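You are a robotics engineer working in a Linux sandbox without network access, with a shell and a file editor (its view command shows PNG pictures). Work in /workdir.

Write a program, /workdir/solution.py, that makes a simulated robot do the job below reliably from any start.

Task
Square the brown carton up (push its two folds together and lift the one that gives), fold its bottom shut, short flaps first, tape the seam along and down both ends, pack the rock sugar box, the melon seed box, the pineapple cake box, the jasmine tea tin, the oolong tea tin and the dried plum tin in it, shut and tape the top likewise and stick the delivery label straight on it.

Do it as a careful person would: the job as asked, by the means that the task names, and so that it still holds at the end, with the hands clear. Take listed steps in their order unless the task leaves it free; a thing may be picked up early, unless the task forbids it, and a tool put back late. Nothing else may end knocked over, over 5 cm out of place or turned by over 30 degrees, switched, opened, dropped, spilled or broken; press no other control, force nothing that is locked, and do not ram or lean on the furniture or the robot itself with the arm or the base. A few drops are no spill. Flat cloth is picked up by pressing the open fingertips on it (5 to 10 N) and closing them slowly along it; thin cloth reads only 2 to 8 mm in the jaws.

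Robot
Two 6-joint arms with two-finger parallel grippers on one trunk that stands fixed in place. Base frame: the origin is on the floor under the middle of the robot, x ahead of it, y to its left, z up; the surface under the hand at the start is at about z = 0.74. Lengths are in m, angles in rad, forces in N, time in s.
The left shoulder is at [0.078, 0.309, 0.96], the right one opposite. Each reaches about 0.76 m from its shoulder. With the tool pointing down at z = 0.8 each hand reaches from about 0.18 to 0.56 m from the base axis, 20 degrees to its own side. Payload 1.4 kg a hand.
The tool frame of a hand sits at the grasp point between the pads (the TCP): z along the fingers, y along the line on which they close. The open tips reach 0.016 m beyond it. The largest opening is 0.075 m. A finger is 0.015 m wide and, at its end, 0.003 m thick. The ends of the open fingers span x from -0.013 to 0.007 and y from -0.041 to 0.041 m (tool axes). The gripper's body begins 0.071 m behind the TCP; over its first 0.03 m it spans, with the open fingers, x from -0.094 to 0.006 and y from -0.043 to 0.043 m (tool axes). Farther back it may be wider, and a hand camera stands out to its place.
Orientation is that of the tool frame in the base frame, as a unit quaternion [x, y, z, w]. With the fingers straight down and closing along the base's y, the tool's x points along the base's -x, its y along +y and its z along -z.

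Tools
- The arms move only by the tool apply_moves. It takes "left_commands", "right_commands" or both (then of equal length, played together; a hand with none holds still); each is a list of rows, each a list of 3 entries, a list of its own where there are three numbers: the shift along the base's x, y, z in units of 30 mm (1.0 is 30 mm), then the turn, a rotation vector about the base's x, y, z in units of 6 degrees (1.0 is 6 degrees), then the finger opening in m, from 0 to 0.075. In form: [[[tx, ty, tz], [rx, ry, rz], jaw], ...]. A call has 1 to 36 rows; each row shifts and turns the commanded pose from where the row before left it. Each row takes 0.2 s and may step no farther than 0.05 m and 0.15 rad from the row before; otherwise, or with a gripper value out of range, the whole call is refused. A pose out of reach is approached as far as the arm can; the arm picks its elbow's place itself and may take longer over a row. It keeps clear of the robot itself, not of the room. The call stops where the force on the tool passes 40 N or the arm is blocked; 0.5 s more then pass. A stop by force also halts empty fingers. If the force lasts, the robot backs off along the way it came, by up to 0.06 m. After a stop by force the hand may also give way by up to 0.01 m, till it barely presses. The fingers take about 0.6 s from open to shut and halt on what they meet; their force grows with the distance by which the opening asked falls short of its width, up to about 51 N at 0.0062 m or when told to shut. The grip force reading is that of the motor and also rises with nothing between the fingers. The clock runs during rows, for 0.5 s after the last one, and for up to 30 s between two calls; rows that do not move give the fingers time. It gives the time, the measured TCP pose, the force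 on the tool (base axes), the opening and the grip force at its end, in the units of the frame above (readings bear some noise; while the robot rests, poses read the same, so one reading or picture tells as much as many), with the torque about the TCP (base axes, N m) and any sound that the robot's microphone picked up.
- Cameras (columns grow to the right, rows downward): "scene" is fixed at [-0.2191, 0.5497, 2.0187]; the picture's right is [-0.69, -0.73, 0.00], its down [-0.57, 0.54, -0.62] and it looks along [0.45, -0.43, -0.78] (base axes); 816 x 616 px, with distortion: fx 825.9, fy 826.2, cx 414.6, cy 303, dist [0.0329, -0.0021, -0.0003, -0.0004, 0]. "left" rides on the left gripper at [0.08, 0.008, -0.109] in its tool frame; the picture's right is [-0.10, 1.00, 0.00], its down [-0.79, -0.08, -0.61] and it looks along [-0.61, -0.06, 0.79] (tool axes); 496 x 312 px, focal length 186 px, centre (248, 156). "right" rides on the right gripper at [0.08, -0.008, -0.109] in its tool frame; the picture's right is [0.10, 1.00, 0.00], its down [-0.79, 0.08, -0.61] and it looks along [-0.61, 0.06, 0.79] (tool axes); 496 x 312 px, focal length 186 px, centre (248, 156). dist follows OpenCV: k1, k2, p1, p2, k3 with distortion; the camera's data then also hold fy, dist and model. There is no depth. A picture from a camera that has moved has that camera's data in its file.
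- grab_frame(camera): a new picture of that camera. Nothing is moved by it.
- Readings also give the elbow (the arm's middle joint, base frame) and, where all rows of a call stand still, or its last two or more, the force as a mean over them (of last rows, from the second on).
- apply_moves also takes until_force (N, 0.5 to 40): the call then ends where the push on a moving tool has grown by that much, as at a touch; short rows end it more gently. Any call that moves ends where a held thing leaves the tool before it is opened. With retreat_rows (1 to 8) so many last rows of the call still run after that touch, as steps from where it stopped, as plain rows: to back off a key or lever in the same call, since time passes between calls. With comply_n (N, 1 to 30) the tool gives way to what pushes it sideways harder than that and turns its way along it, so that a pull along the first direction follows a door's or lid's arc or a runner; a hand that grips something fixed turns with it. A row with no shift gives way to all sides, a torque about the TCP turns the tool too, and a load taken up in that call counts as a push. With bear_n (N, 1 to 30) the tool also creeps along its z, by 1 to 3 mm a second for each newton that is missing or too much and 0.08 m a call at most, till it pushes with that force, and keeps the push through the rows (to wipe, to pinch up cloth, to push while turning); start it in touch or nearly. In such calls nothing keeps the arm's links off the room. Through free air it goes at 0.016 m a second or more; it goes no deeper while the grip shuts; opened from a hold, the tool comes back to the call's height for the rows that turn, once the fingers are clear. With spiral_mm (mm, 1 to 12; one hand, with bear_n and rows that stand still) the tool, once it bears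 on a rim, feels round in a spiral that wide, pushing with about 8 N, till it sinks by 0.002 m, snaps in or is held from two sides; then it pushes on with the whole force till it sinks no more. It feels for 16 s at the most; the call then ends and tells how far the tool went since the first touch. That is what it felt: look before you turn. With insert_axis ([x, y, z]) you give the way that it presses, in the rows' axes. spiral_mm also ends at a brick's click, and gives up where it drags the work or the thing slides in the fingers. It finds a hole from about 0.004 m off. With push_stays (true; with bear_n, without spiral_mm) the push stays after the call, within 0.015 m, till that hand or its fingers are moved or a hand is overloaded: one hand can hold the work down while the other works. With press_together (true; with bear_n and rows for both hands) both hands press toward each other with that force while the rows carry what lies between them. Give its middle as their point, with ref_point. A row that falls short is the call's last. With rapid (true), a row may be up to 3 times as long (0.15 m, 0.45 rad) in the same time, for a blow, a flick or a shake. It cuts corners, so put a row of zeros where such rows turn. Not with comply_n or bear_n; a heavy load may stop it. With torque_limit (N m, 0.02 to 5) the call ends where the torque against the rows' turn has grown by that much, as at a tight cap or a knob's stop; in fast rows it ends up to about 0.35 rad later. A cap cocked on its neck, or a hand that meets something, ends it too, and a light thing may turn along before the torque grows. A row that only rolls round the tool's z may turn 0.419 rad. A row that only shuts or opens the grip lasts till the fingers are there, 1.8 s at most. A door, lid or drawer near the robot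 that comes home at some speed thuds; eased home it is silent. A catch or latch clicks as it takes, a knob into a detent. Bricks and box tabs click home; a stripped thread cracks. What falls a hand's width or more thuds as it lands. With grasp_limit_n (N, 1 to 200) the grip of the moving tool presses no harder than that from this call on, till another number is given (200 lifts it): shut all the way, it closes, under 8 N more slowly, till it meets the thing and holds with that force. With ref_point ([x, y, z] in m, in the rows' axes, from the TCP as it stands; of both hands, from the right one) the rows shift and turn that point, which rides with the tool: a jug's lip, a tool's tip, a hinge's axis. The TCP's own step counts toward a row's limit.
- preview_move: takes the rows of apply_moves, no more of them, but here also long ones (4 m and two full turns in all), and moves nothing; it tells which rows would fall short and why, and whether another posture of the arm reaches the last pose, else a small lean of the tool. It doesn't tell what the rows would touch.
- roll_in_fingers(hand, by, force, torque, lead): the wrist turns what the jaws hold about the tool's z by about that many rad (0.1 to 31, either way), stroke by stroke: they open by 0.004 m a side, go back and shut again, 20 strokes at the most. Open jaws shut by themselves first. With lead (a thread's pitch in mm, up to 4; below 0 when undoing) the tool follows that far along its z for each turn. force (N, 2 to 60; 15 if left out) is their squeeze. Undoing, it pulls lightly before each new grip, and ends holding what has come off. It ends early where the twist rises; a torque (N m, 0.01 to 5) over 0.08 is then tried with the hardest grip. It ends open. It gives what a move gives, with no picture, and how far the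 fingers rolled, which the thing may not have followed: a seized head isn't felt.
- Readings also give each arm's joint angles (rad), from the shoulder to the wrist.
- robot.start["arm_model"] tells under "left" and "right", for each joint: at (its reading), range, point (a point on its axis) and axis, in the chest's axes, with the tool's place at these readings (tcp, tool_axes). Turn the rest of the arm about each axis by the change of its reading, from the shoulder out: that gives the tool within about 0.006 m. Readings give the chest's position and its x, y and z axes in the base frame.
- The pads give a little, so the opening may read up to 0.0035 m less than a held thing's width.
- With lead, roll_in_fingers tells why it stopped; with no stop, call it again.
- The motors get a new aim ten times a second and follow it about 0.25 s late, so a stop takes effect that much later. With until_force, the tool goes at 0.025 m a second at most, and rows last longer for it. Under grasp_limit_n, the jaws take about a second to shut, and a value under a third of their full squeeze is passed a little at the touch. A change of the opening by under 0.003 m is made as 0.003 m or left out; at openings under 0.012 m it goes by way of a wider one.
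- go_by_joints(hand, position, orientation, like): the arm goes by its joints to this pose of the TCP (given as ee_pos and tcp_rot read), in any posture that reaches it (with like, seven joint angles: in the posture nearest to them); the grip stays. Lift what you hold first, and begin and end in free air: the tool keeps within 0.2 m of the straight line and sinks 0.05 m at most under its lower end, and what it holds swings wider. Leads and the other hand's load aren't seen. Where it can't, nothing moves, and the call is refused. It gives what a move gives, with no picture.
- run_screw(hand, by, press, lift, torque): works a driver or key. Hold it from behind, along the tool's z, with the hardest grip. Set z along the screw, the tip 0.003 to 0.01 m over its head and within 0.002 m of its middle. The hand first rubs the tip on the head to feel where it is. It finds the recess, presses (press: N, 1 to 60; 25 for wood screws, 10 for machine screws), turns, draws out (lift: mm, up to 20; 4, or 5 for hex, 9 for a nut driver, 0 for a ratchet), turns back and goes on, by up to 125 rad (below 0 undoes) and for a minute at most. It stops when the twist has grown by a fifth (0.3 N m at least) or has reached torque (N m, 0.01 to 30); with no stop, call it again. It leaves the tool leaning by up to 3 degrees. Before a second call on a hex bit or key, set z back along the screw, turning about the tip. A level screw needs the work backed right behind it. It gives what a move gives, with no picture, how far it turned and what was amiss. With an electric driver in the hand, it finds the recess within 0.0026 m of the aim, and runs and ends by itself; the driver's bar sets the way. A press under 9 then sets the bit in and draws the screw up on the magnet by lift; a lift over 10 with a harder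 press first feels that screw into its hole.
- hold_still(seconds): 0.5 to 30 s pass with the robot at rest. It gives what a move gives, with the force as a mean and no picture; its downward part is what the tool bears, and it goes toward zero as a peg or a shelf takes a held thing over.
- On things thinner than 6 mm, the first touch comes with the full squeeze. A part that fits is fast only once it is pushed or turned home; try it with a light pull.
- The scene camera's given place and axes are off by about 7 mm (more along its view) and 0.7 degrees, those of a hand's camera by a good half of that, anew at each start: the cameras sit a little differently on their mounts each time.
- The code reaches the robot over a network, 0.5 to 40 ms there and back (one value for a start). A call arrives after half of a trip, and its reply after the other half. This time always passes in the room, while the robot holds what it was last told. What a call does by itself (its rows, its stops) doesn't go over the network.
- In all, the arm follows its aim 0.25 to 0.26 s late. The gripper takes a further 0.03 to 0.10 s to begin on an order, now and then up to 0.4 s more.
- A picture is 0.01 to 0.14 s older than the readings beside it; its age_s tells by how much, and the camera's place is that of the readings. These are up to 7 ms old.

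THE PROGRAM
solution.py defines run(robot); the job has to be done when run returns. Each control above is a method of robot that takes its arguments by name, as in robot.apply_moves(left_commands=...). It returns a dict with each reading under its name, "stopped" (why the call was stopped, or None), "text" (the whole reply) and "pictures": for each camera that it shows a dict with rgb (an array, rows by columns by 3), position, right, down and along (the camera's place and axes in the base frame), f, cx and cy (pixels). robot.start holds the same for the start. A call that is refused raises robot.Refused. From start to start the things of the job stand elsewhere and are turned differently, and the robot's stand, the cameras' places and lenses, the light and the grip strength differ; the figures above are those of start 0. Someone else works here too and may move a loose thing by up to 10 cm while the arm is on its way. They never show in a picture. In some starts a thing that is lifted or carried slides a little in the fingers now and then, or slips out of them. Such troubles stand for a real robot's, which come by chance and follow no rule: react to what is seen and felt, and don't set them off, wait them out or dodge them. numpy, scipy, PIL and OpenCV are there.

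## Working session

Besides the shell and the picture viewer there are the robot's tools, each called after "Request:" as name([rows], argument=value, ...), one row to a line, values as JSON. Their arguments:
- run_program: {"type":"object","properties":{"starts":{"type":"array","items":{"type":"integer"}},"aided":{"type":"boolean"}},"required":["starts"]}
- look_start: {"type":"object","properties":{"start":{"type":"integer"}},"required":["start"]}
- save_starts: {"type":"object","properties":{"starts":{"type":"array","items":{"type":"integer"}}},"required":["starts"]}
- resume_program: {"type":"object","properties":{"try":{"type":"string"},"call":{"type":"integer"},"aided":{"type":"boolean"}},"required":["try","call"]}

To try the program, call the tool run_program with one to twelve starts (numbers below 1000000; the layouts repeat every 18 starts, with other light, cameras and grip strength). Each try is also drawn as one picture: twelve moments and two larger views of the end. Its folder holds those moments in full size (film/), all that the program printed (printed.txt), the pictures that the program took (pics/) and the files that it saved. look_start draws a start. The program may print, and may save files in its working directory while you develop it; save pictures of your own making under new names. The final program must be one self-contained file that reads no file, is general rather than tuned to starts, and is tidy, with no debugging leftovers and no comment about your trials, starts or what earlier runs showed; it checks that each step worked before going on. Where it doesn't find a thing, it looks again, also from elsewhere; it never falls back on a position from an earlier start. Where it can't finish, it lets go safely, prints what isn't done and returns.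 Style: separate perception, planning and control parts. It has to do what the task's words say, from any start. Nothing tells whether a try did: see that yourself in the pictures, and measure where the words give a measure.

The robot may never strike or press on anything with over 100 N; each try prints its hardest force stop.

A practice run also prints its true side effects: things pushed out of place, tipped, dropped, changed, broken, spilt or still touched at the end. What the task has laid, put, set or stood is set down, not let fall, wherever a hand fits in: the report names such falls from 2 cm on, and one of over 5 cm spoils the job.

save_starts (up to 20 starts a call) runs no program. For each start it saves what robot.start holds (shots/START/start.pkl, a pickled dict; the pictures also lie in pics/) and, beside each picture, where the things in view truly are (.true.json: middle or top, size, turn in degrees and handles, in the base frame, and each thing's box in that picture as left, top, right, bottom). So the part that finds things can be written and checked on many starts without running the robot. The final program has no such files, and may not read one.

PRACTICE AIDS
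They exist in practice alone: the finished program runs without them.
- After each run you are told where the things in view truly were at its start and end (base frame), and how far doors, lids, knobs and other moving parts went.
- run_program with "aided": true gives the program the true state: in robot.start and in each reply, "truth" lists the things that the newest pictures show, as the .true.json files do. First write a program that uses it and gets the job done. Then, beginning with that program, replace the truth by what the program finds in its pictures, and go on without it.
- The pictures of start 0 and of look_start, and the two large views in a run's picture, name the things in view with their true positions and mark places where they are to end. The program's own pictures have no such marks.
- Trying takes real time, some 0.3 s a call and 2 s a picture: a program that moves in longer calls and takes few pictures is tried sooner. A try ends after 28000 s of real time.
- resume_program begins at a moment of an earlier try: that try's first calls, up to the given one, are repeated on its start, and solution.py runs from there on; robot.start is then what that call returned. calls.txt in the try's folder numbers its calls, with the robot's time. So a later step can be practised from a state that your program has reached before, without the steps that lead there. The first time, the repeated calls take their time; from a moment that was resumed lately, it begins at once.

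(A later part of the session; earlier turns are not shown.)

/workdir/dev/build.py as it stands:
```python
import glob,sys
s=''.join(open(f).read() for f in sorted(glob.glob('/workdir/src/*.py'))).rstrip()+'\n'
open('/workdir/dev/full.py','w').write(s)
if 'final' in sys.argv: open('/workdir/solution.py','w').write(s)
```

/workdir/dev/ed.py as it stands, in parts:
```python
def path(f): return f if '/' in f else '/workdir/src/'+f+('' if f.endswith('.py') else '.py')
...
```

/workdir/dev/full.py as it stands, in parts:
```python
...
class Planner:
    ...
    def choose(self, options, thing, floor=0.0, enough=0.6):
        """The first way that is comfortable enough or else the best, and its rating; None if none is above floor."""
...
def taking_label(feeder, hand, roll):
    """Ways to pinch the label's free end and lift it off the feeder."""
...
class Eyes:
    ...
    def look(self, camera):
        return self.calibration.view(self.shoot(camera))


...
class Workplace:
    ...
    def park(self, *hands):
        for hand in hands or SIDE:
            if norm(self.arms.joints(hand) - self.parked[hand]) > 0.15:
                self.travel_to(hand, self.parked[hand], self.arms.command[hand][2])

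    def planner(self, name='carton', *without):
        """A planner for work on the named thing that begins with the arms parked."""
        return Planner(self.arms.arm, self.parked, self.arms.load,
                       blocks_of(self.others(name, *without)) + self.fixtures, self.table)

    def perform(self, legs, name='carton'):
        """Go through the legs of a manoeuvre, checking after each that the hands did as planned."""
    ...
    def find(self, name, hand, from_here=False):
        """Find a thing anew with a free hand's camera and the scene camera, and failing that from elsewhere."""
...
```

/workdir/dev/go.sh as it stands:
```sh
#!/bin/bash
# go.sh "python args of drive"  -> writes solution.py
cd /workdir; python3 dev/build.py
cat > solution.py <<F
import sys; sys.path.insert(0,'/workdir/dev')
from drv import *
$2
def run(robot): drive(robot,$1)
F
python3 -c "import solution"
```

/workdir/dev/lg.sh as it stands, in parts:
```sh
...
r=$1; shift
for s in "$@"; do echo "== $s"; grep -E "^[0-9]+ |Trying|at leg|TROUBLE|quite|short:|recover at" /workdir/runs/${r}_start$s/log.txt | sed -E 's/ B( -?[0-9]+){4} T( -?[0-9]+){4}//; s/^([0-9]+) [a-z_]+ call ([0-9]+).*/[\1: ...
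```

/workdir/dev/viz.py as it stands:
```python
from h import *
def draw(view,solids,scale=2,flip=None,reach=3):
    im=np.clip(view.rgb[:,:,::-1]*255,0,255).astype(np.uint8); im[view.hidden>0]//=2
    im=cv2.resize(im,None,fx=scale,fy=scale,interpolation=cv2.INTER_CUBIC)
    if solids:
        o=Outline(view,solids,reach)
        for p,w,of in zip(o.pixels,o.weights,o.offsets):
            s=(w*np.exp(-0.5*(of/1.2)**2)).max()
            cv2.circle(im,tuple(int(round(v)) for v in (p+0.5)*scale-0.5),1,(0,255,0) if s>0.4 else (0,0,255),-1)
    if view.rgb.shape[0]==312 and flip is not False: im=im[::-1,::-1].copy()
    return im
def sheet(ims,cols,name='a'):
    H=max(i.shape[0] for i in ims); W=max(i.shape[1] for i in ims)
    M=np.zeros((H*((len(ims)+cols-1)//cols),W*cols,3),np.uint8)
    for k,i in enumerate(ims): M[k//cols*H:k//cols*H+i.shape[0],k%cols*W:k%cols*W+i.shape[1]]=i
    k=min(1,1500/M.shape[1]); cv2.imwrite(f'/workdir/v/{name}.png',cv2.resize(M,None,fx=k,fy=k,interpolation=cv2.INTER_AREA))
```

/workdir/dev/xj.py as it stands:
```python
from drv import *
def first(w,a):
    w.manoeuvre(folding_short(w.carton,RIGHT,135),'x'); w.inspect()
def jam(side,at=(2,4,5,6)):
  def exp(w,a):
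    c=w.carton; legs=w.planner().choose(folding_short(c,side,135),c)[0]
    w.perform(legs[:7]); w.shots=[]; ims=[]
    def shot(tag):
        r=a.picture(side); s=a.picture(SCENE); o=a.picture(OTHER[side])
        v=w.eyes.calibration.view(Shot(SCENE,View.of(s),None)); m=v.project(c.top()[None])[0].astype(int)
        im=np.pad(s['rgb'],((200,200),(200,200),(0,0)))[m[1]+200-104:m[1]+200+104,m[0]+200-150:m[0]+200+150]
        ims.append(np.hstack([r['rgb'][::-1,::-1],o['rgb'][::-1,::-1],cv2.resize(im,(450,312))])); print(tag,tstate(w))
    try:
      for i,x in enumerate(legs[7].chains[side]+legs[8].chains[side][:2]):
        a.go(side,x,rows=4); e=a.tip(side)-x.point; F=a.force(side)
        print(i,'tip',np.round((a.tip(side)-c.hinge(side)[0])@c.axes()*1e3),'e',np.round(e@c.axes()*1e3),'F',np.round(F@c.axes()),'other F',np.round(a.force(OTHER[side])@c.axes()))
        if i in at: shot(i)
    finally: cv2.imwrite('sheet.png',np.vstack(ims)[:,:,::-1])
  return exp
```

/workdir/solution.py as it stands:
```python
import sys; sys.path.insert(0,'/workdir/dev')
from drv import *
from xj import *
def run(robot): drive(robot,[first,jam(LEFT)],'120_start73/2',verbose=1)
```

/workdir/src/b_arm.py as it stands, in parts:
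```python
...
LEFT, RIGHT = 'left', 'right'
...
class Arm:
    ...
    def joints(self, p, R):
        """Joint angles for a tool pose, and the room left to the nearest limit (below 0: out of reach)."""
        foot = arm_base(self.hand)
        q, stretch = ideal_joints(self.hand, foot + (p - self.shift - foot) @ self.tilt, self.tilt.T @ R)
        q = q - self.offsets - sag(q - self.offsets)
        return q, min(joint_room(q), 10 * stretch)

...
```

View /workdir/v/a.png

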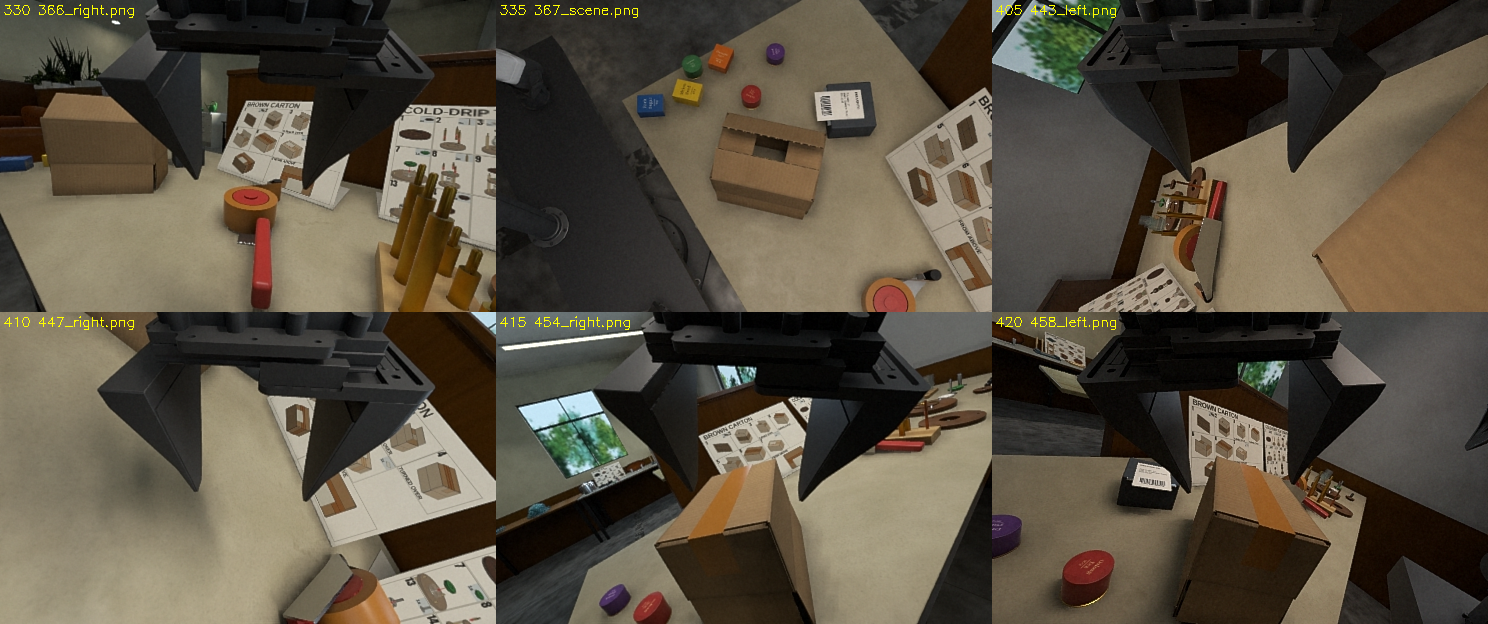

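```bash
cd /workdir; python3 - <<'E'
import cv2,glob,os,numpy as np
def pics(run):
    r='runs/'+run
    calls=[int(l.split()[0]) for l in open(r+'/calls.txt') if 'grab_frame' in l]
    fs=sorted(glob.glob(r+'/pics/*.png'),key=lambda f:int(os.path.basename(f).split('_')[0])); fs=[f for f in fs if not os.path.basename(f).startswith('000')]
    return list(zip(calls,fs))
ims=[]
for run,c in (('122_start85',60),('122_start85',322),('122_start85',396),('122_start82',60),('122_start82',287)):
    cc,f=[(k,f) for k,f in pics(run) if k>=c and 'scene' in f][0]
    im=cv2.imread(f)[296:616,316:816].copy(); cv2.putText(im,f'{run} {cc}',(3,14),0,0.5,(0,255,255)); ims.append(im)
ims.append(ims[0]*0)
cv2.imwrite('v/a.png',np.vstack([np.hstack(ims[:3]),np.hstack(ims[3:])]))
E
sed -n '316,321p;388,394p' runs/122_start85/calls.txt | cut -c1-250; sed -n '280,285p' runs/122_start82/calls.txt | cut -c1-250; ls runs/122_start85/film
```

```text
316 700.3 s apply_moves
317 701.9 s apply_moves
318 704.0 s apply_moves
319 705.6 s apply_moves
320 706.6 s apply_moves
321 707.5 s apply_moves
388 852.0 s apply_moves
389 853.6 s apply_moves
390 856.0 s apply_moves
391 860.2 s apply_moves
392 868.1 s apply_moves
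393 869.2 s apply_moves
394 870.2 s apply_moves
280 691.9 s apply_moves
281 693.4 s apply_moves
282 695.5 s apply_moves
283 699.7 s apply_moves
284 707.2 s apply_moves
285 708.1 s apply_moves
00_0s.png
01_173s.png
02_447s.png
03_583s.png
04_754s.png
05_916s.png
06_993s.png
07_1085s.png
08_1158s.png
09_1194s.png
10_1228s.png
11_1267s.png
```

View /workdir/v/a.png

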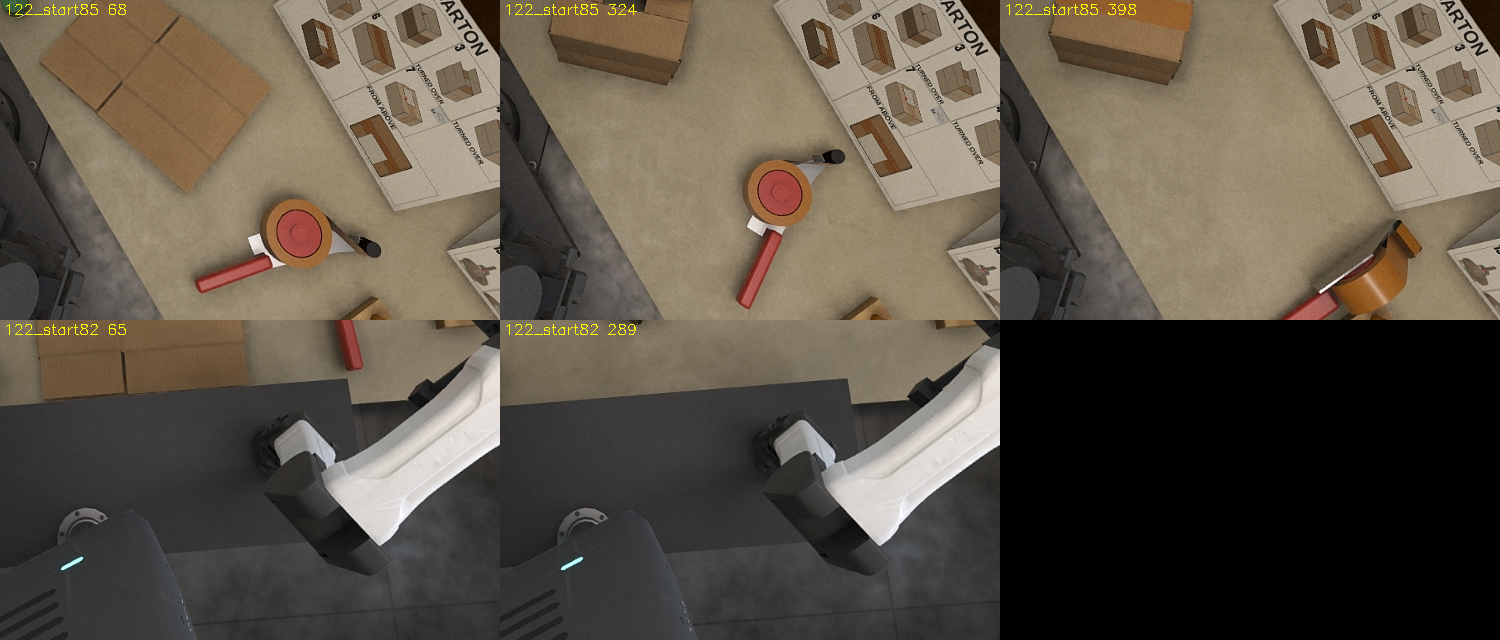

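```bash
cd /workdir/runs; grep -B2 "left the tool\|does not hold" */log.txt | grep -E "at leg|left the tool|does not hold" | sed -E 's/ B( -?[0-9]+){4} T( -?[0-9]+){4}//' | cut -c1-170 | awk '{k=$0; sub(/^[0-9]+_/,"",k); if(!seen[k]++) print}' | head -70
```

```text
080_start27/log.txt:Trying again: stopped in row 3 (left hand): the held thing left the tool.
087_start29/log.txt:Trying again: stopped in row 7 (left hand): the held thing left the tool.
087_start30/log.txt:Trying again: stopped in row 2 (left hand): the held thing left the tool.
087_start36/log.txt-   at leg 0 of 3 [ 426 -118  792] y-12 t90 sh89 [6. 8. 3.] 0.0291
087_start36/log.txt:Trying again: stopped in row 8 (left hand): the held thing left the tool.
096_start38/log.txt-   at leg 0 of 15 [ 315 -191  866] y-52 t90 sh90 [-0.  4. 24.] 0.0
096_start38/log.txt:Trying again: stopped in row 29 (right hand): the held thing left the tool.
096_start42/log.txt-   at leg 0 of 15 [ 386 -205  866] y-42 t90 sh90 [ -71. -292. -201.] 0.0
096_start42/log.txt:TROUBLE in 4 stopped in row 7 (right hand): the held thing left the tool | by_joints:2301 < travel_to:2403 < travel:2406 < perform:2431 < manoeuvre:24
110_start53/log.txt-   at leg 1 of 11 [ 339 -190  866] y-45 t90 sh90 [ 6. -0. 26.] 0.0
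110_start53/log.txt:Trying again: stopped in row 6 (right hand): the held thing left the tool.
114_start61/log.txt-   at leg 0 of 7 [534  83 792] y-41 t90 sh90 [ 46. -39.  43.] 0.0217
114_start61/log.txt-   at leg 0 of 3 [534  83 792] y-41 t90 sh90 [11.  2. 44.] 0.0
114_start61/log.txt:Trying again: stopped in row 4 (right hand): the held thing left the tool.
118_start42/log.txt-   at leg 0 of 17 [ 380 -189  866] y-46 t90 sh90 [ -24. -219. -122.] 0.0
118_start42/log.txt:Trying again: stopped in row 12 (right hand): the held thing left the tool.
118_start53/log.txt-   at leg 0 of 3 [ 437 -151  742] y-93 t0 sh2 [ 0. -0.  0.] 0.0339
118_start53/log.txt:Trying again: stopped in row 7 (left hand): the held thing left the tool.
118_start53/log.txt:Trying again: stopped in row 1 (left hand): the held thing left the tool.
118_start67/log.txt-   at leg 0 of 1 [ 427 -121  792] y-12 t90 sh90 [3. 1. 5.] 0.0207
118_start67/log.txt:Trying again: stopped in row 7 (left hand): the held thing left the tool.
120_start74/log.txt-   at leg 0 of 5 [ 426 -123  792] y-13 t90 sh92 [  0. 105.  15.] 0.033
120_start74/log.txt:Trying again: stopped in row 15 (right hand): the held thing left the tool.
122_start80/log.txt-   at leg 0 of 5 [ 425 -123  792] y-13 t90 sh90 [  2. 130.   8.] 0.0394
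122_start80/log.txt:Trying again: stopped in row 10 (right hand): the held thing left the tool.
122_start82/log.txt-   at leg 0 of 3 [ 375 -193  866] y-43 t90 sh90 [ 35. -26. 176.] 0.0
122_start82/log.txt:Trying again: stopped in row 34 (right hand): the held thing left the tool.
122_start85/log.txt-   at leg 0 of 17 [ 383 -188  866] y-45 t90 sh90 [-107. -255. -231.] 0.0
122_start85/log.txt:Trying again: stopped in row 5 (right hand): the held thing left the tool.
122_start85/log.txt-   at leg 0 of 3 [ 383 -190  866] y-45 t90 sh90 [13. -2. 24.] 0.0
122_start85/log.txt:Trying again: stopped in row 3 (right hand): the held thing left the tool.
```

```bash
cd /workdir; cat src/e_travel.py
```

```text
# ======================================================================================
# Planning: free ways
# ======================================================================================

ROBOT_BODY = [standing_block(vec(0, 0), (0.31, 0.82, 0.9), foot=0), replace(MAST, half=MAST.half + 0.01), HEAD]
KEPT_OFF = [replace(block, half=block.half + 0.018) for block in ROBOT_BODY[:1]] + ROBOT_BODY[1:]   # nearer moves are refused
PARKED = vec(-0.55, -0.35, 1.55, 1.3, math.pi / 2, 0)
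TRAVEL_MARGIN = 0.03


class Trouble(Exception):
    """A step didn't go as it should."""


def apart(balls, others):
    return (np.linalg.norm(balls[:, None, :3] - others[:, :3], axis=-1) - balls[:, 3:] - others[:, 3]).min()


def allowed(balls, others):
    """How far a commanded posture is from being refused for coming near the robot's trunk or its other arm."""
    return min((KEPT_OFF[0].distance(balls[:-4, :3]) - balls[:-4, 3]).min() + 0.003, apart(balls, others) + 0.008,
               apart(balls[-4:], others) - 0.012, apart(balls, others[-4:]) - 0.012)


class Space:
    """What one arm has to keep clear of; its fingers and its load may touch the work."""

    def __init__(self, arm, blocks, others=None, load=None, work=()):
        self.arm, self.others, self.load, self.work = arm, others, load, len(work)
        self.blocks = blocks = [*work, *blocks, *KEPT_OFF]
        self.middles = np.array([b.middle for b in blocks])
        self.halves = np.array([b.half for b in blocks])
        self.axes = np.array([b.axes for b in blocks])
        self.rounds = np.array([[b.is_round] for b in blocks])

    def clearance(self, q, jaw, fingers=True):
        """Least distance of the arm from anything; the fingers may be left out where they are to touch."""
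        balls = self.arm.balls(q, jaw, self.load)[:-4]
        points, radii = balls[:, :3], balls[:, 3]
        gaps = box_distance((points[None] - self.middles[:, None]) @ self.axes, self.halves[:, None], self.rounds) - radii
        gaps[:self.work, :BOTH_FINGERS] = gaps[:self.work, BOTH_FINGERS + len(PALM_BALLS):-9] = 1
        heights = points[:, 2] - radii - TABLE
        heights[CAMERA_BALL] += 0.01    # the camera is flatter than its ball
        least = np.vstack([gaps, heights])[:, 0 if fingers else TIP_BALLS:].min()
        least = min(least, (np.linalg.norm(points[:-3] - arm_base(self.arm.hand), axis=1) - radii[:-3]).min() - 0.082)
        return least if self.others is None else min(least, apart(balls, self.others))


def plan_travel(space, start, goal, jaw):
    """Joint postures from start to goal, with clear straight joint moves between them."""
    arm = space.arm
    ends = [(q, space.clearance(q, jaw) - 0.003) for q in (start, goal)]

    def is_clear(q):
        needed = min(TRAVEL_MARGIN, *(c + 0.04 * np.abs(q - end).max() for end, c in ends))
        return space.clearance(q, jaw) >= needed

    def is_free(a, b):
        steps = int(np.abs((b - a) * vec(1, 1, 1, 0.6, 0.6, 0.5)).max() / 0.025) + 2
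        order = sorted(range(1, steps), key=lambda i: -(i & -i))
        return all(is_clear(a + (b - a) * i / steps) for i in order)

    if is_free(start, goal):
        return [start, goal]
    nodes = [start, goal, PARKED]
    for q in (start, goal):
        p, R = arm.pose(q)
        for back, up in ((0.04, 0), (0.08, 0), (0, 0.05), (0.04, 0.05), (0, 0.11), (0.08, 0.1), (0.04, 0.18)):
            via, room = arm.joints(p - back * R[:, 2] + up * Z, R)
            if room > 0.02:
                nodes.append(via)
        nodes += [q - vec(0, lift, 0, 0, 0, 0) for lift in (0.15, 0.35, 0.7)]
    chance = np.random.default_rng(0)
    blocked, free = {(0, 1), (1, 0)}, set()
    for spread in (0.0, 0.2, 0.35, 0.6):
        for _ in range(40 if spread else 0):
            q = start + (goal - start) * chance.choice([0, 1, chance.random()]) + chance.normal(0, spread, 6)
            nodes.append(np.clip(q - vec(0, spread, 0, 0, 0, 0), JOINT_MIN + 0.2, JOINT_MAX - 0.2))
        nodes[2:] = [q for q in nodes[2:] if is_clear(q) and arm.joints(*arm.pose(q))[1] > 0]
        for _ in range(400):
            way = shortest_way(nodes, blocked)
            if way is None:
                break
            for a, b in zip(way, way[1:]):
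                if (a, b) not in free and not is_free(nodes[a], nodes[b]):
                    blocked |= {(a, b), (b, a)}
                    break
                free.add((a, b))
            else:
                return [nodes[i] for i in way]
    raise Trouble(f'no free way for the {arm.hand} arm')


def shortest_way(nodes, blocked):
    """Indices of the shortest chain from node 0 to node 1 that uses no blocked pair."""
    nodes = np.array(nodes)
    lengths = np.linalg.norm(nodes[:, None] - nodes, axis=-1) + 0.1
    queue, done = [(0.0, 0.0, [0])], set()
    while queue:
        _, cost, way = heapq.heappop(queue)
        last = way[-1]
        if last == 1:
            return way
        if last not in done:
            done.add(last)
            for i in range(len(nodes)):
                if i not in done and (last, i) not in blocked:
                    total = cost + lengths[last, i]
                    heapq.heappush(queue, (total + lengths[i, 1], total, way + [i]))
    return None


def merit(space, waypoints, fingers=False):
    """How comfortable a chain of waypoints is, in joint room and clearance; below 0 it can't be done."""
    worst = 1.0
    for w in waypoints:
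        worst = min(worst, space.arm.aims(w, space.load)[1] / 0.3)
        if worst < 0:
            break
        worst = min(worst, space.clearance(space.arm.joints(w.p, w.R)[0], w.jaw, fingers) / 0.02)
    return worst


def best_of(options, score, what):
    """The option with the highest score; the first among equals."""
    top, best = max(((score(option), option) for option in options), key=lambda pair: pair[0])
    if top < 0:
        raise Trouble(f'no way to {what}')
    return best


# ======================================================================================
# Planning: viewpoints
# ======================================================================================

SIGHT = vec(-sin(20), 0, cos(20))       # a line of sight of a hand's camera that passes clear of the fingers


def viewpoints(space, target, distances, pitches, rolls=(0,), step=30):
    """Comfortable postures from which the hand's camera looks at a target."""
    ahead = azimuth(target - arm_base(space.arm.hand))
    for distance, pitch, roll, swing in itertools.product(distances, pitches, rolls, range(-90, 91, step)):
        R = aim(ahead + swing, pitch, roll)
        q, room = space.arm.joints(target - R @ (distance * SIGHT + CAMERA), R)
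        if room > 0.12 and space.clearance(q, OPEN) > 0.025:
            yield q


def parking_posture(arm, scene, blocks):
    """A folded posture in which the arm hides least of the table from the scene camera."""
    spots = scene.project(np.array(list(itertools.product(np.arange(0.25, 0.7, 0.03), np.arange(-0.6, 0.3, 0.03), [0.8]))))

    def score(q):
        view = replace(scene, hidden=np.zeros_like(scene.hidden))
        view.hide_balls(arm.balls(q, OPEN))
        return view.is_open(spots).mean() - 0.02 * norm(q - PARKED) if Space(arm, blocks).clearance(q, OPEN) > 0.03 else -1

    return best_of((PARKED + vec(swing, -back, 0.6 * back, 0, 0, 0) for swing in (0, -0.35, -0.7)
                    for back in (0, 0.4)), score, 'park')


def watching(space, target, scene, start):
    """A near posture that looks at a target from another side than the scene camera, and leaves it in its view."""
    to_scene = unit(scene - target)

    def score(q):
        balls = space.arm.balls(q, OPEN)
        off_line = np.linalg.norm(np.cross(balls[:, :3] - target, to_scene), axis=1) - balls[:, 3]
        p, R = space.arm.pose(q)
        return 10 * min(off_line.min(), 0.15) - max(0.5, unit(p + R @ CAMERA - target) @ to_scene) - 0.05 * norm(q - start)

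    return max(viewpoints(space, target, (0.3, 0.37), (50, 70, 90), (-40, 0, 40)), key=score, default=None)


def facing_viewpoints(spaces, spots, facing, things):
    """Hands and postures from which their cameras see spots on a face, the best first."""
    target, options = spots.mean(axis=0), []
    for hand, space in spaces.items():
        for q in viewpoints(space, target, (0.26, 0.33, 0.4), (35, 55, 75, 95, 110), (-45, 0, 45)):
            p, R = space.arm.pose(q)
            eye = p + R @ CAMERA
            score = in_sight(eye, spots, facing, things).mean() * min(0.8, unit(eye - target) @ facing)
            options += [(score - 0.3 * norm(eye - target), hand, q)] * int(score > 0)
    return [option[1:] for option in sorted(options, key=lambda option: -option[0])]


def table_touches(space, table, targets):
    """Waypoints that have the shut fingers bear on bare table near the targets, each at another slant."""
    hand = space.arm.hand
    spots = [vec(x, y, TABLE) for x in np.arange(0.24, 0.64, 0.025) for y in np.arange(-0.6, 0.4, 0.025)]
    for target, (pitch, lean) in zip(targets, ((50, 0), (75, 30), (75, -30))):
        for spot in sorted(spots, key=lambda spot: norm(spot - target))[:200]:
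            touch = pressing(spot, outward(hand, spot, pitch) @ turn(X, SIDE[hand] * lean), 5)
            if table.room_at(spot)[0] > 0.04 and merit(space, [touch.shifted(up * Z) for up in (0.018, 0.06)], True) > 0.8:
                if min(block.distance(spot[None])[0] for block in space.blocks) > 0.025:
                    yield touch
                    break


def varied_viewpoints(space, targets):
    """A posture for each target, as unlike each other as can be."""
    chosen = []
    for target in targets:
        options = list(viewpoints(space, target, (0.28, 0.36, 0.45), (15, 35, 55, 75, 95), (-90, -45, 0, 45, 90)))
        if options:
            def novelty(q):
                far = norm(space.arm.pose(q)[0] - target)
                return min([norm((q - other) * vec(2, 1, 1, 1, 1, 0.7)) for other in chosen] + [2.0]) - 4 * far
            chosen.append(max(options, key=novelty))
    return chosen
```

```bash
cd /workdir/runs; ls -d 101* 102* 103*; for d in 102* 103*; do echo == $d; cat $d/printed.txt | cut -c1-200 | tail -12; done; tail -5 103_start29/solution.py; grep -n "def carry_test\|def slip\|def wave" -A28 ../dev/tp.py | head -70
```

```text
101_start42
102_start42
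103_start38
== 102_start42
0 F58 lifted 4 1 -2 t0 w21.7 | 4 0 -1 t-0 w21.7 | 3 0 0 t-1 w21.7 | stopped in row 9 (right hand): the held thing left the tool
1 F58 lifted 3 1 0 t0 w21.7 | 2 0 -1 t-0 w21.7 | 2 0 0 t0 w21.7 | 3 0 0 t1 w21.7
2 F58 lifted 3 0 -3 t0 w21.7 | 2 -1 -5 t2 w21.7 | 2 0 -5 t2 w21.7 | 2 0 -5 t2 w21.7
3 F58 lifted 3 1 -1 t0 w21.7 | 3 0 -1 t0 w21.7 | 2 -1 -2 t0 w21.7 | 2 -1 -1 t0 w21.7
4 F58 lifted 2 1 -1 t0 w21.7 | 1 0 0 t-0 w21.7 | 1 0 0 t-0 w21.7 | 1 0 0 t-0 w21.7
lowcarry  call 195 cpu 5 [ 450 -204  742] y-71 t0 sh2 B 0 -0 0 0 T 0 -1 0 0
DONE recovered at []
== 103_start38
0 F53 lifted 2 -2 -3 t1 w21.9 | 2 -2 -4 t2 w21.7 | 1 -2 -5 t2 w21.7 | 1 -2 -4 t2 w21.7
1 F53 lifted 2 -2 -3 t0 w21.7 | 2 -2 -1 t0 w21.7 | 2 -2 -1 t0 w21.7 | 1 -2 0 t0 w21.7
2 F53 lifted 2 -2 -5 t0 w21.9 | 2 -2 -3 t0 w21.9 | 0 -2 -3 t0 w21.9 | 0 -2 -3 t-1 w21.9
3 F53 lifted 3 -2 0 t-0 w21.7 | 1 -2 -1 t-1 w21.7 | 1 -2 -1 t-0 w21.7 | 1 -2 -1 t-0 w21.7
4 F52 lifted 2 -2 -2 t-0 w21.7 | 2 -2 -4 t2 w21.7 | 3 -2 -4 t2 w21.7 | 2 -2 -5 t2 w21.7
lowcarry  call 189 cpu 5 [ 414 -255  742] y-70 t0 sh2 B 0 -0 0 0 T 0 -1 0 0
DONE recovered at []tail: cannot open '103_start29/solution.py' for reading: No such file or directory
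```

```bash
cd /workdir; tail -32 runs/122_start84/log.txt | sed -E 's/ B( -?[0-9]+){4} T( -?[0-9]+){4}//' | cut -c1-220; cat src/f0_plan.py | sed -n 1,157p
```

```text
   short: ['left hand out of reach, approached as far as the arm can: row 4 (row 4: the arm would meet the other arm; short by 0.006 m and 0.017 rad)']
   at leg 11 of 17 [513 -86 792] y-51 t90 sh91 [-5.  5. -4.] 0.0
Trying again: a pose is out of reach.
   recover at call 808 [513 -86 792] y-51 t90 sh91
   short: ['right hand out of reach, approached as far as the arm can: row 2 (row 2: the arm would meet the other arm; short by 0.01 m and 0.0 rad)']
   short: ['right hand out of reach, approached as far as the arm can: row 4 (row 4: the arm would meet the other arm; short by 0.006 m and 0.0 rad)']
   saw [ 392 -181  793] y-51 sh90 90 90 90 90 | true [513 -86 792] y-51 t90 sh91
   3 [513 -86 792] y-51 t90 sh91 l e[ 3 -3 10] F[ 4 -6  0] r e[-5  2 -2] F[-3  4  1]
   saw [ 392 -183  793] y-51 sh89 90 90 90 90 | true [513 -86 792] y-51 t90 sh91
   3 [513 -86 792] y-51 t90 sh91 r e[ 0 -1 -1] F[0 0 0]
   4 [513 -86 792] y-51 t90 sh91 l e[-5  7 -5] F[  0   0 -10]
   9 [513 -86 792] y-51 t90 sh91 r e[ 0 -2 -3] F[ 0  0 -5]
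   saw [ 393 -183  793] y-51 sh89 90 90 90 90 | true [513 -86 792] y-51 t90 sh90
8 tape call 910 cpu 21 [513 -86 792] y-51 t90 sh90
   3 [513 -86 792] y-51 t90 sh90 r e[-1  0  1] F[ 2 -2  0]
9 put_gun_home call 927 cpu 1 [513 -86 792] y-51 t90 sh90
   3 [509 -25 792] y-116 t90 sh91 l e[-3 -4  7] F[ 0 -5 -1] r e[2 3 2] F[3 6 0]
   saw [372  44 793] y-116 sh89 90 90 90 90 | true [509 -25 792] y-116 t90 sh91
   at leg 3 of 5 [509 -25 792] y-116 t90 sh91 [3. 1. 9.] 0.0
Trying again: stopped in row 3 (right hand): the force on the tool passed its limit at 40 N (the readings are from after the stop).
   recover at call 955 [509 -25 792] y-116 t90 sh91
   saw [371  42 793] y-116 sh91 90 90 90 90 | true [509 -25 792] y-116 t90 sh91
Trying again: the label is not to be seen on the carton.
   recover at call 1002 [509 -25 792] y-116 t90 sh90
   saw [373  45 793] y-116 sh89 90 90 90 90 | true [509 -25 792] y-116 t90 sh90
Trying again: the label is not to be seen on the carton.
   recover at call 1024 [509 -25 792] y-116 t90 sh90
   saw [373  44 793] y-116 sh88 90 90 90 90 | true [509 -25 792] y-116 t90 sh90
Trying again: the label is not to be seen on the carton.
   recover at call 1046 [509 -25 792] y-116 t90 sh90
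   saw [374  44 793] y-117 sh88 90 90 90 90 | true [509 -25 792] y-116 t90 sh90
TROUBLE in 10 the label is not to be seen on the carton | see_label:3226 < stick_label:3233 call 1068
# ======================================================================================
# Planning: manoeuvres and where to do them
# ======================================================================================

class NoRoom(Trouble):
    """There is no way to do some work."""


@dataclass
class Leg:
    """A part of a manoeuvre: waypoints by hand, for one hand or for both in step."""
    chains: dict
    speed: float = 0.08     # 0 for any free way to the waypoint
    rows: int = 1           # at least so many to each waypoint
    exact: bool = False     # what friction leaves of the error is taken out at its end
    level: bool = False     # the same for hands that slide a thing over the table
    feels: bool = False     # it ends bearing down; the error in height that this shows is allowed for in later legs
    hold: float = 0.0       # seconds to stay at its end
    width: tuple = None     # the opening has to end between these
    slack: float = 0.04     # the hands have to end this near to their waypoints
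    sound: str = None       # what has to be heard during it
    opens: bool = False     # the carton has to be seen no longer flat at its end
    after: object = None    # how the thing that is worked on stands at its end
    swept: tuple = ()       # blocks that have to be clear of the other things
    comfort: float = 1.0    # it is rated no higher than this


def reach(hand, waypoint):
    return Leg({hand: [waypoint]}, 0)


def move(hand, *waypoints, **details):
    return Leg({hand: list(waypoints)}, **details)


def both(*pairs, **details):
    return Leg({hand: [pair[hand] for pair in pairs] for hand in SIDE}, **details)


def pinch_card(hand, waypoint):
    return move(hand, replace(waypoint, jaw=0), rows=4, width=(0.0005, 0.007))


def release(hand, waypoint, **details):
    return move(hand, waypoint, rows=3, **details)


class Planner:
    """Rates manoeuvres with a thing, given the arms, their postures and loads, and the other things."""

    def __init__(self, arms, postures, loads, blocks, table):
        self.arms, self.loads, self.blocks, self.table = arms, loads, blocks, table
        self.resting = {hand: arms[hand].balls(postures[hand], OPEN, loads[hand]) + vec(0, 0, 0, 0.02) for hand in SIDE}
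        self.rim = np.vstack([block.rim() for block in blocks + ROBOT_BODY])
        self.rim = self.rim[(self.rim[:, 2] > TABLE - 0.01) & (self.rim[:, 0] < 0.85)]

    def room_for(self, *blocks):
        return min(block.distance(self.rim).min() for block in blocks)

    def footing(self, carton):
        """How safely the carton stands there: on the table and clear of the other things."""
        hull = carton.hull()
        middle, corners = (self.table.room_at(carton.place + share * (hull.corners() - hull.middle)).min()
                           for share in ((0.5, 0.5) if carton.lying else (0.65, 1.0)))
        return min(self.room_for(hull), middle, corners + 0.0115) / 0.025

    def rate(self, legs, thing, floor=0.0):
        """How comfortable a manoeuvre is, in joint room and clearance; the rating stops once it is under floor."""
        worst = min([leg.comfort for leg in legs] + [self.room_for(*leg.swept) / 0.02 for leg in legs if leg.swept])
        for leg in legs:
            for hand, chain in leg.chains.items():
                for waypoint in chain:
                    if worst < floor:
                        return worst
                    worst = min(worst, self.arms[hand].aims(waypoint, self.loads[hand])[1] / 0.3)
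        balls, commanded, pushes, work = dict(self.resting), dict(self.resting), {}, blocks_of([thing])
        for leg in legs:
            later = work if leg.after is None else blocks_of([leg.after])
            spaces = {hand: Space(self.arms[hand], self.blocks + work * (leg.speed == 0), None, self.loads[hand],
                                  work if later is work else ()) for hand in leg.chains}
            for waypoints in zip(*leg.chains.values()):
                for (hand, space), w in zip(spaces.items(), waypoints):
                    if worst < floor:
                        return worst
                    q = space.arm.joints(w.p, w.R)[0]
                    space.others, balls[hand] = balls[OTHER[hand]], space.arm.balls(q, w.jaw, space.load)
                    worst = min(worst, space.clearance(q, w.jaw, leg.speed == 0) / 0.02)
                    pushes[hand] = norm(w.force) > 4
                    commanded[hand] = space.arm.commanded_balls(w, space.load) if pushes[hand] or space.load else balls[hand]
                    if any(pushes.values()):
                        worst = min(worst, allowed(commanded[hand], commanded[OTHER[hand]]) / 0.012)
            work = later
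        return worst

    def choose(self, options, thing, floor=0.0, enough=0.6):
        """The first way that is comfortable enough or else the best, and its rating; None if none is above floor."""
        best = None
        for legs in options:
            rating = self.rate(legs, thing, floor)
            if rating > floor:
                best, floor = legs, rating
                if rating >= enough:
                    break
        return best, floor

    def can_slide(self, carton, floor=0.15):
        """Whether the hands can get at the carton to slide it."""
        return self.choose(shifting(carton, carton), carton, floor, floor)[0] is not None

    def way_to_work(self, carton, stations, work, least, enough, mover):
        """The places to slide the carton to, so as to bring it to the best station for some work; none if it can stay.

        Stations come with how far they are off, which counts against their comfort. work(carton) gives each manoeuvre
        that is to be done there as its options and the carton at its start. The mover is the planner for the sliding.
        """
        best, score = None, -1.0
        for off, station in [(-0.1, carton)] + stations * mover.can_slide(carton, 0.0):
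            floor, rating = max(least, score + off) + 0.05, self.footing(station)
            if floor > enough:
                break
            for options, start in work(station) if rating > floor else ():
                legs, found = self.choose(options, start, floor, min(rating, enough))
                rating = min(rating, found if legs else -1)
                if legs is None:
                    break
            if rating > floor and station is carton:
                best, score = [], rating - off
            elif rating > floor and mover.can_slide(station) and (route := mover.route(carton, station)):
                best, score = route, min(rating, enough) - off
        if best is None:
            raise NoRoom('there is no room to work on the carton')
        return best

    def route(self, carton, goal):
        """The places to slide the carton to, one after the other, so as to bring it to a goal; None if there is no way."""
        def rating(a, b, floor):
            return self.choose(shifting(a, moved_to(a, b)), a, floor, 0.25)[1]

        best, floor = [goal], rating(carton, goal, 0.0)
        stops = [replace(carton, place=(carton.place + goal.place) / 2 + vec(x, y, 0), yaw=carton.yaw + t * (goal.yaw - carton.yaw))
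                 for x in np.arange(-0.09, 0.04, 0.03) for y in np.arange(-0.09, 0.07, 0.03) for t in (0.5, 0.2, 0.8)]
        for stop in sorted(stops, key=lambda c: norm(c.place - carton.place) + norm(c.place - goal.place)):
            if floor < 0.2 and self.footing(stop) > floor + 0.05:
                found = rating(carton, stop, floor)
                found = min(found, rating(stop, goal, floor)) if found > floor else floor
                if found > floor:
                    best, floor = [stop, goal], found
        return best if floor > 0 else None


def stations_near(carton, place, yaw, leeway):
    """Ways for the carton to stand on the table, with how far each is off a place and yaw, the nearest first."""
    stations = [replace(carton, place=vec(x, y, TABLE), yaw=yaw + spin) for x in np.arange(0.24, 0.58, 0.015)
                for y in np.arange(-0.36, 0.13, 0.015) for spin in np.arange(-leeway, leeway + 1, leeway / 4)]
    return sorted(((norm(c.place - place) + 0.003 * abs(c.yaw - yaw), c) for c in stations), key=lambda pair: pair[0])
```

```bash
cd /workdir; cat dev/drv.py; grep "^0 survey" runs/122_start84/log.txt | cut -c1-60; sed -n 1,40p dev/dry.py
```

```text
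"""drive the job's steps with checkpoints"""
from h import *
from cal import errs
def tstate(w):
    t=w.arms.robot.T; c=t.get('brown carton')
    if not c: return ''
    g=lambda n:t.get('brown carton '+n,{}).get('now',-1)
    return f"{np.round(np.array(c['centre'])*1e3).astype(int)} y{c['yaw']:.0f} t{c['tilt']} sh{g('left wall'):.0f} "+' '.join(e[0].upper()+''.join(f" {g(s+' '+e+' flap'):.0f}" for s in('left','right','front','back')) for e in('bottom','top'))
def belief(c):
    return f"{np.round(c.wall(NEAR)[0]*1e3).astype(int) if isinstance(c,Carton) else np.round((c.place-0.075*heading(c.yaw))*1e3).astype(int)} y{c.yaw:.0f} sh{c.shear:.0f} "+(' '.join(f'{v:.0f}' for v in c.flaps.values()) if isinstance(c,Carton) else '')
def instrument(w,verbose):
    perform,inspect=w.perform,w.inspect
    def p(legs,name='carton'):
        at=[0,legs[0]]
        def each():
            for i,leg in enumerate(legs):
                at[:]=i,leg; yield leg
                if verbose and leg.speed and (verbose>1 or leg.after or leg.sound or leg.feels): print('  ',i,tstate(w),*[f"{h[0]} e{((w.arms.pose(h)[0]-c[-1].p)*1e3).round().astype(int)} F{w.arms.force(h).round().astype(int)}" for h,c in leg.chains.items()])
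        try: perform(each(),name)
        except Trouble: i,leg=at; print('   at leg',i,'of',len(legs),tstate(w),*[((w.arms.pose(h)[0]-c[-1].p)*1e3).round() for h,c in leg.chains.items()],*[w.arms.width(h) for h in leg.chains]); raise
    def ins(*a,**k):
        c=inspect(*a,**k)
        if verbose: print('   saw',belief(c),'| true',tstate(w))
        return c
    w.perform,w.inspect=p,ins
    call=w.arms._call
    def cl(method,**k):
        r=call(method,**k)
        if 'out of reach' in r['text']: print('   short:',[l[:300] for l in r['text'].split('\n') if 'out of reach' in l])
        return r
    w.arms._call=cl
    cal=full.calibrate
    def c(shots,things,sv,touches=()):
        r=cal(shots,things,sv,touches); print('   agreed',*r[2].values(),f"scene share {Outline(r[0].view(shots[0]),solids_of(r[1].values()),3).share():.2f}")
        if touches:
            f=lambda arm:np.round([1e3*(lowest_of_tips(*arm[h].pose(q))-TABLE) for h,q in touches],1)
            print('   touches',''.join(h[0] for h,q in touches),f(w.arms.arm),'->',f(r[0].arm),'\n   before',errs(things,w.arms.robot.T))
            pickle.dump(([replace(s,view=replace(s.view,rgb=s.view.rgb.astype(np.float16))) for s in shots],things,touches,w.arms.robot.T),open('cal.pkl','wb'))
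        return r
    full.calibrate=c
def save(w,name):
    keep={k:w.__dict__.pop(k) for k in ('perform','inspect','recover')}
    import io,contextlib
    cl=w.arms.__dict__.pop('_call')
    with contextlib.redirect_stdout(io.StringIO()): wsave(w,name)
    w.arms._call=cl
    w.__dict__.update(keep)
ALL='survey square_up stand_up fold_short_flaps tape turn_over pack fold_short_flaps tape put_gun_home stick_label let_go'.split()
def where(e): return ' < '.join(f'{f.name}:{f.lineno}' for f in traceback.extract_tb(e.__traceback__)[:0:-1] if 'full' in f.filename and f.name not in ('attempt','_play','follow','_call'))
def drive(robot,steps,start=None,verbose=1,tries=1,quiet=False):
    """steps: a list, or the index in ALL to go on from. Checkpoints are named by index then."""
    import contextlib
    if start and '{s}' in start: start=start.format(s=__import__('os').getcwd().split('start')[-1])
    w=wload(robot,start) if start else Job(Rec(robot)); watch(w); instrument(w,verbose)
    todo=[(str(i),s) for i,s in enumerate(ALL)][steps:] if isinstance(steps,int) else [((s if isinstance(s,str) else s.__name__).replace(' ','_'),s) for s in steps]
    log=open('log.txt','w',buffering=1) if quiet else sys.stdout; end='DONE'; again=[]
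    recover=w.recover
    def rec():
        again.append(w.arms.robot.n); print('   recover at call',w.arms.robot.n,tstate(w)); recover()
    w.recover=rec
    with contextlib.redirect_stdout(log):
      try:
        for name,step in todo:
            t0=time.process_time()
            if isinstance(step,str): n,*a=step.split(); w.attempt(getattr(w,n),*a,tries=tries)
            else: step(w,w.arms)
            save(w,name)
            print(name,step if isinstance(step,str) else '','call',w.arms.robot.n,f'cpu {time.process_time()-t0:.0f}',errs(w.things,w.arms.robot.T) if step=='survey' else tstate(w))
      except Trouble as e: end=f'TROUBLE in {name} {e} | {where(e)} call {w.arms.robot.n}'; save(w,'trouble')
      except Exception: end=''.join(traceback.format_exc().splitlines(True)[-4:])[-500:]+f' call {w.arms.robot.n}'; save(w,'trouble')
      finally: dump(w)
      if quiet: print(end)
    print(end,'recovered at',again)
0 survey call 62 cpu 26 cart(-1,-2,-0) gun(-1,4,1) feed(-1,0
"""run steps offline with perfect arms and eyes"""
from drv import *
def dry(w,log=None):
    a=w.arms; w.ratings=[]
    def put(h,q,jaw):
        p,M=ideal_pose(h,q); a.reply.update({h+'_ee_pos':p,h+'_tcp_rot':Rotation.from_matrix(M).as_quat(),h+'_joint angles':np.insert(q,2,0),h+'_width':jaw}); a.command[h]=(p,M,jaw)
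    def follow(speed=0,rows=0,**chains):
        for h,c in chains.items():
            for x in c: a._command_for(h,x)
            put(h,a.arm[h].joints(c[-1].p,c[-1].R)[0],c[-1].jaw)
    a.follow=follow; a.by_joints=lambda h,qs,jaw,sp:put(h,qs[-1],jaw); a.settle=a.wait=lambda *x:None; a.heard=lambda s:True
    perform=w.perform
    w.perform=lambda legs,*n:perform([replace(l,width=None) for l in legs],*n); w.attempt=lambda f,*x,**k:f(*x)
    def take(c):
        w.ratings.append(c.hand[0]+' '+c.good.name.split()[0]+'>'*c.packs); a.load[c.hand]=held(c.good,c.taking[1]); a.go(c.hand,replace(c.taking[0],jaw=0)); return (0,1)
    w.take=take
    def inspect(*g,**k): w.park(); return w.things['carton']
    w.inspect=inspect; w.find=lambda n,*x,**k:w.things[n]; w.refresh=lambda:None
    w.lies_flat=lambda:False; w.is_taped=lambda:True; w.is_there=lambda g:g.name!='label'; w.see_label=lambda:label_on(w.carton,-1); w.eyes.look=lambda c:None; full.colour_share=lambda *a:0
    m=w.manoeuvre
    def man(options,what,name='carton',floor=0.0):
        options=list(options); c=w.things[name]; r=w.planner(name).choose(options,c)[1]; w.ratings.append(f'{what}@{c.place[0]:.2f},{c.place[1]:.2f},{c.yaw:.0f}={r:.1f}'.replace('the ','').replace('0.','.')); m(options,what,name,floor)
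    def grip(h,jaw,limit=None): put(h,a.joints(h),jaw); return jaw
    a.grip=grip; a.limit_grip=lambda *x:None
    w.manoeuvre=man
    return w
ALL='square_up stand_up fold_short_flaps tape turn_over pack fold_short_flaps tape put_gun_home stick_label'.split()
def load(path):
    if not path.isdigit(): return oload(path.replace('@','087_start'))
    import off; w=off.world(int(path)); w.shapes=[]; w.gun_home=w.things['gun']; return w
def play(path,steps,quiet=False):
    w=dry(load(path)); t0=time.process_time()
    try:
        for s in steps or ALL: n,*x=s.split(); t1=time.process_time(); getattr(w,n)(*x); w.ratings+=[f'{n} {time.process_time()-t1:.0f}s =0']*(time.process_time()-t1>25)
    except Trouble as e: pickle.dump((w.things,w.packed,w.arms.load),open('/tmp/dry_'+path.split('/')[0].split('start')[-1]+'.pkl','wb')); w.ratings.append(f'TROUBLE {e} in {s} '+' < '.join(f.name for f in traceback.extract_tb(e.__traceback__)[:1:-1] if 'full' in f.filename))
    low=lambda r:'TROUBLE' in r or '=' in r and float(r.split('=')[1])<0.25
    print(path,'; '.join(r for r in w.ratings if not quiet or low(r)),f'| n {len(w.ratings)} cpu {time.process_time()-t0:.0f}',flush=True); return w
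def one(s): play(str(s),[],True)
if __name__=='__main__':
    if sys.argv[1]=='all':
```

```bash
cd /workdir; cat >> dev/xj.py <<'E'

def lab(w,a):
    feeder=w.find('feeder',RIGHT); w.park()
    print('feeder',feeder,[ (k,v['centre'],v['yaw']) for k,v in a.robot.T.items() if 'label' in k])
    legs=w.planner('feeder','carton').choose(taking_label(feeder,RIGHT,-90),feeder,0)[0]
    call=a._call
    def cl(m,**k):
        r=call(m,**k); print('  ',m,len(k.get('right_commands',[])),'q',np.round(a.joints(RIGHT),2),'F',np.round(r['right_ft_force']),'tip',np.round(a.tip(RIGHT)*1e3),'w',r['right_width'],r['stopped']); return r
    a._call=cl
    for i,leg in enumerate(legs):
        print(i,np.round(leg.chains[RIGHT][-1].point*1e3))
        try: w.perform([leg])
        except Trouble as e: print(e)
        if i>=2: w.eyes.look(RIGHT)
    a._call=call
E
dev/go.sh "[lab],'122_start84/0',verbose=0" "from xj import *"; sed -n 120,209p src/b_arm.py
```

```text
    return np.vstack([np.column_stack([p + tool[:, :3] @ R.T, tool[:, 3]]), links])


class Arm:
    """An arm as it truly stands, in terms of the joint angles that its motors read.

    Its errors are six joint offsets, the shift of the tool in a middling posture and the tilt of its foot.
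    """

    def __init__(self, hand, errors=(0,) * 11):
        self.hand, self.offsets, self.shift, self.tilt = hand, vec(*errors[:6]), NONE, from_rotvec([*errors[9:], 0])
        middling = vec(0.38, 0.15 * SIDE[hand], 0.82)
        self.shift = middling + errors[6:9] - self.pose(ideal_joints(hand, middling, aim(0, 90))[0])[0]

    def chain(self, q):
        places, axes, forearm, p, R = ideal_chain(self.hand, q + self.offsets + sag(q), self.tilt)
        return places + self.shift, axes, forearm, p + self.shift, R

    def pose(self, q):
        return self.chain(q)[3:]

    def joints(self, p, R):
        """Joint angles for a tool pose, and the room left to the nearest limit (below 0: out of reach)."""
        foot = arm_base(self.hand)
        q, stretch = ideal_joints(self.hand, foot + (p - self.shift - foot) @ self.tilt, self.tilt.T @ R)
        q = q - self.offsets - sag(q - self.offsets)
        return q, min(joint_room(q), 10 * stretch)

    def aims(self, waypoint, load=None):
        """The joint aims that make the soft arm hold a waypoint, and the room left to their limits."""
        q, room = self.joints(waypoint.p, waypoint.R)
        pushes = [(waypoint.force, waypoint.p if waypoint.point is None else waypoint.point)]
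        if load is not None:
            pushes.append((load.weight * Z, waypoint.p + waypoint.R @ load.centre))
        elif not waypoint.force.any() and not waypoint.torque.any():
            return q, room
        places, axes = self.chain(q)[:2]
        moments = sum(np.cross(point - places, force) for force, point in pushes) + waypoint.torque
        q = q + (axes * moments).sum(axis=1) / STIFFNESS
        return q, min(room, joint_room(q))

    def lead(self, waypoint):
        """How far the command has to lie beyond a waypoint for its force."""
        return norm(self.pose(self.aims(waypoint)[0])[0] - waypoint.p)

    def balls(self, q, jaw, load=None):
        return arm_balls(self.hand, self.chain(q), jaw, load)

    def commanded_balls(self, waypoint, load=None):
        """The arm as the robot reckons it when it is told to hold a waypoint."""
        return arm_balls(self.hand, ideal_chain(self.hand, self.aims(waypoint, load)[0]), waypoint.jaw)


@dataclass
class Load:
    """What a hand holds: its weight, centre of mass and balls, in the tool frame."""
    weight: float
    centre: np.ndarray
    balls: np.ndarray


@dataclass
class Waypoint:
    """Where the tool is to be, and the force (at a point) and torque that it is to exert there."""
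    p: np.ndarray
    R: np.ndarray
    jaw: float = 0.0
    force: np.ndarray = field(default_factory=NONE.copy)
    point: np.ndarray = None
    torque: np.ndarray = field(default_factory=NONE.copy)

    def shifted(self, by, **changes):
        point = None if self.point is None else self.point + by
        return replace(self, p=self.p + by, point=point, **changes)

    def turned(self, Q, pivot, **changes):
        point = None if self.point is None else pivot + Q @ (self.point - pivot)
        return replace(self, p=pivot + Q @ (self.p - pivot), R=Q @ self.R, point=point, **changes)


def fingertip(point, R, force=NONE, jaw=0.0):
    """Waypoint that has the end of the fingers at a point."""
    return Waypoint(point - R @ TIP, R, jaw, force, point)


def pressing(point, R, push, jaw=0.0):
    """Waypoint that has the lowest corner of the fingers bear down on a point."""
    return fingertip(point + 0.01 * abs(R[2, 0]) * Z, R, -push * Z, jaw)
```

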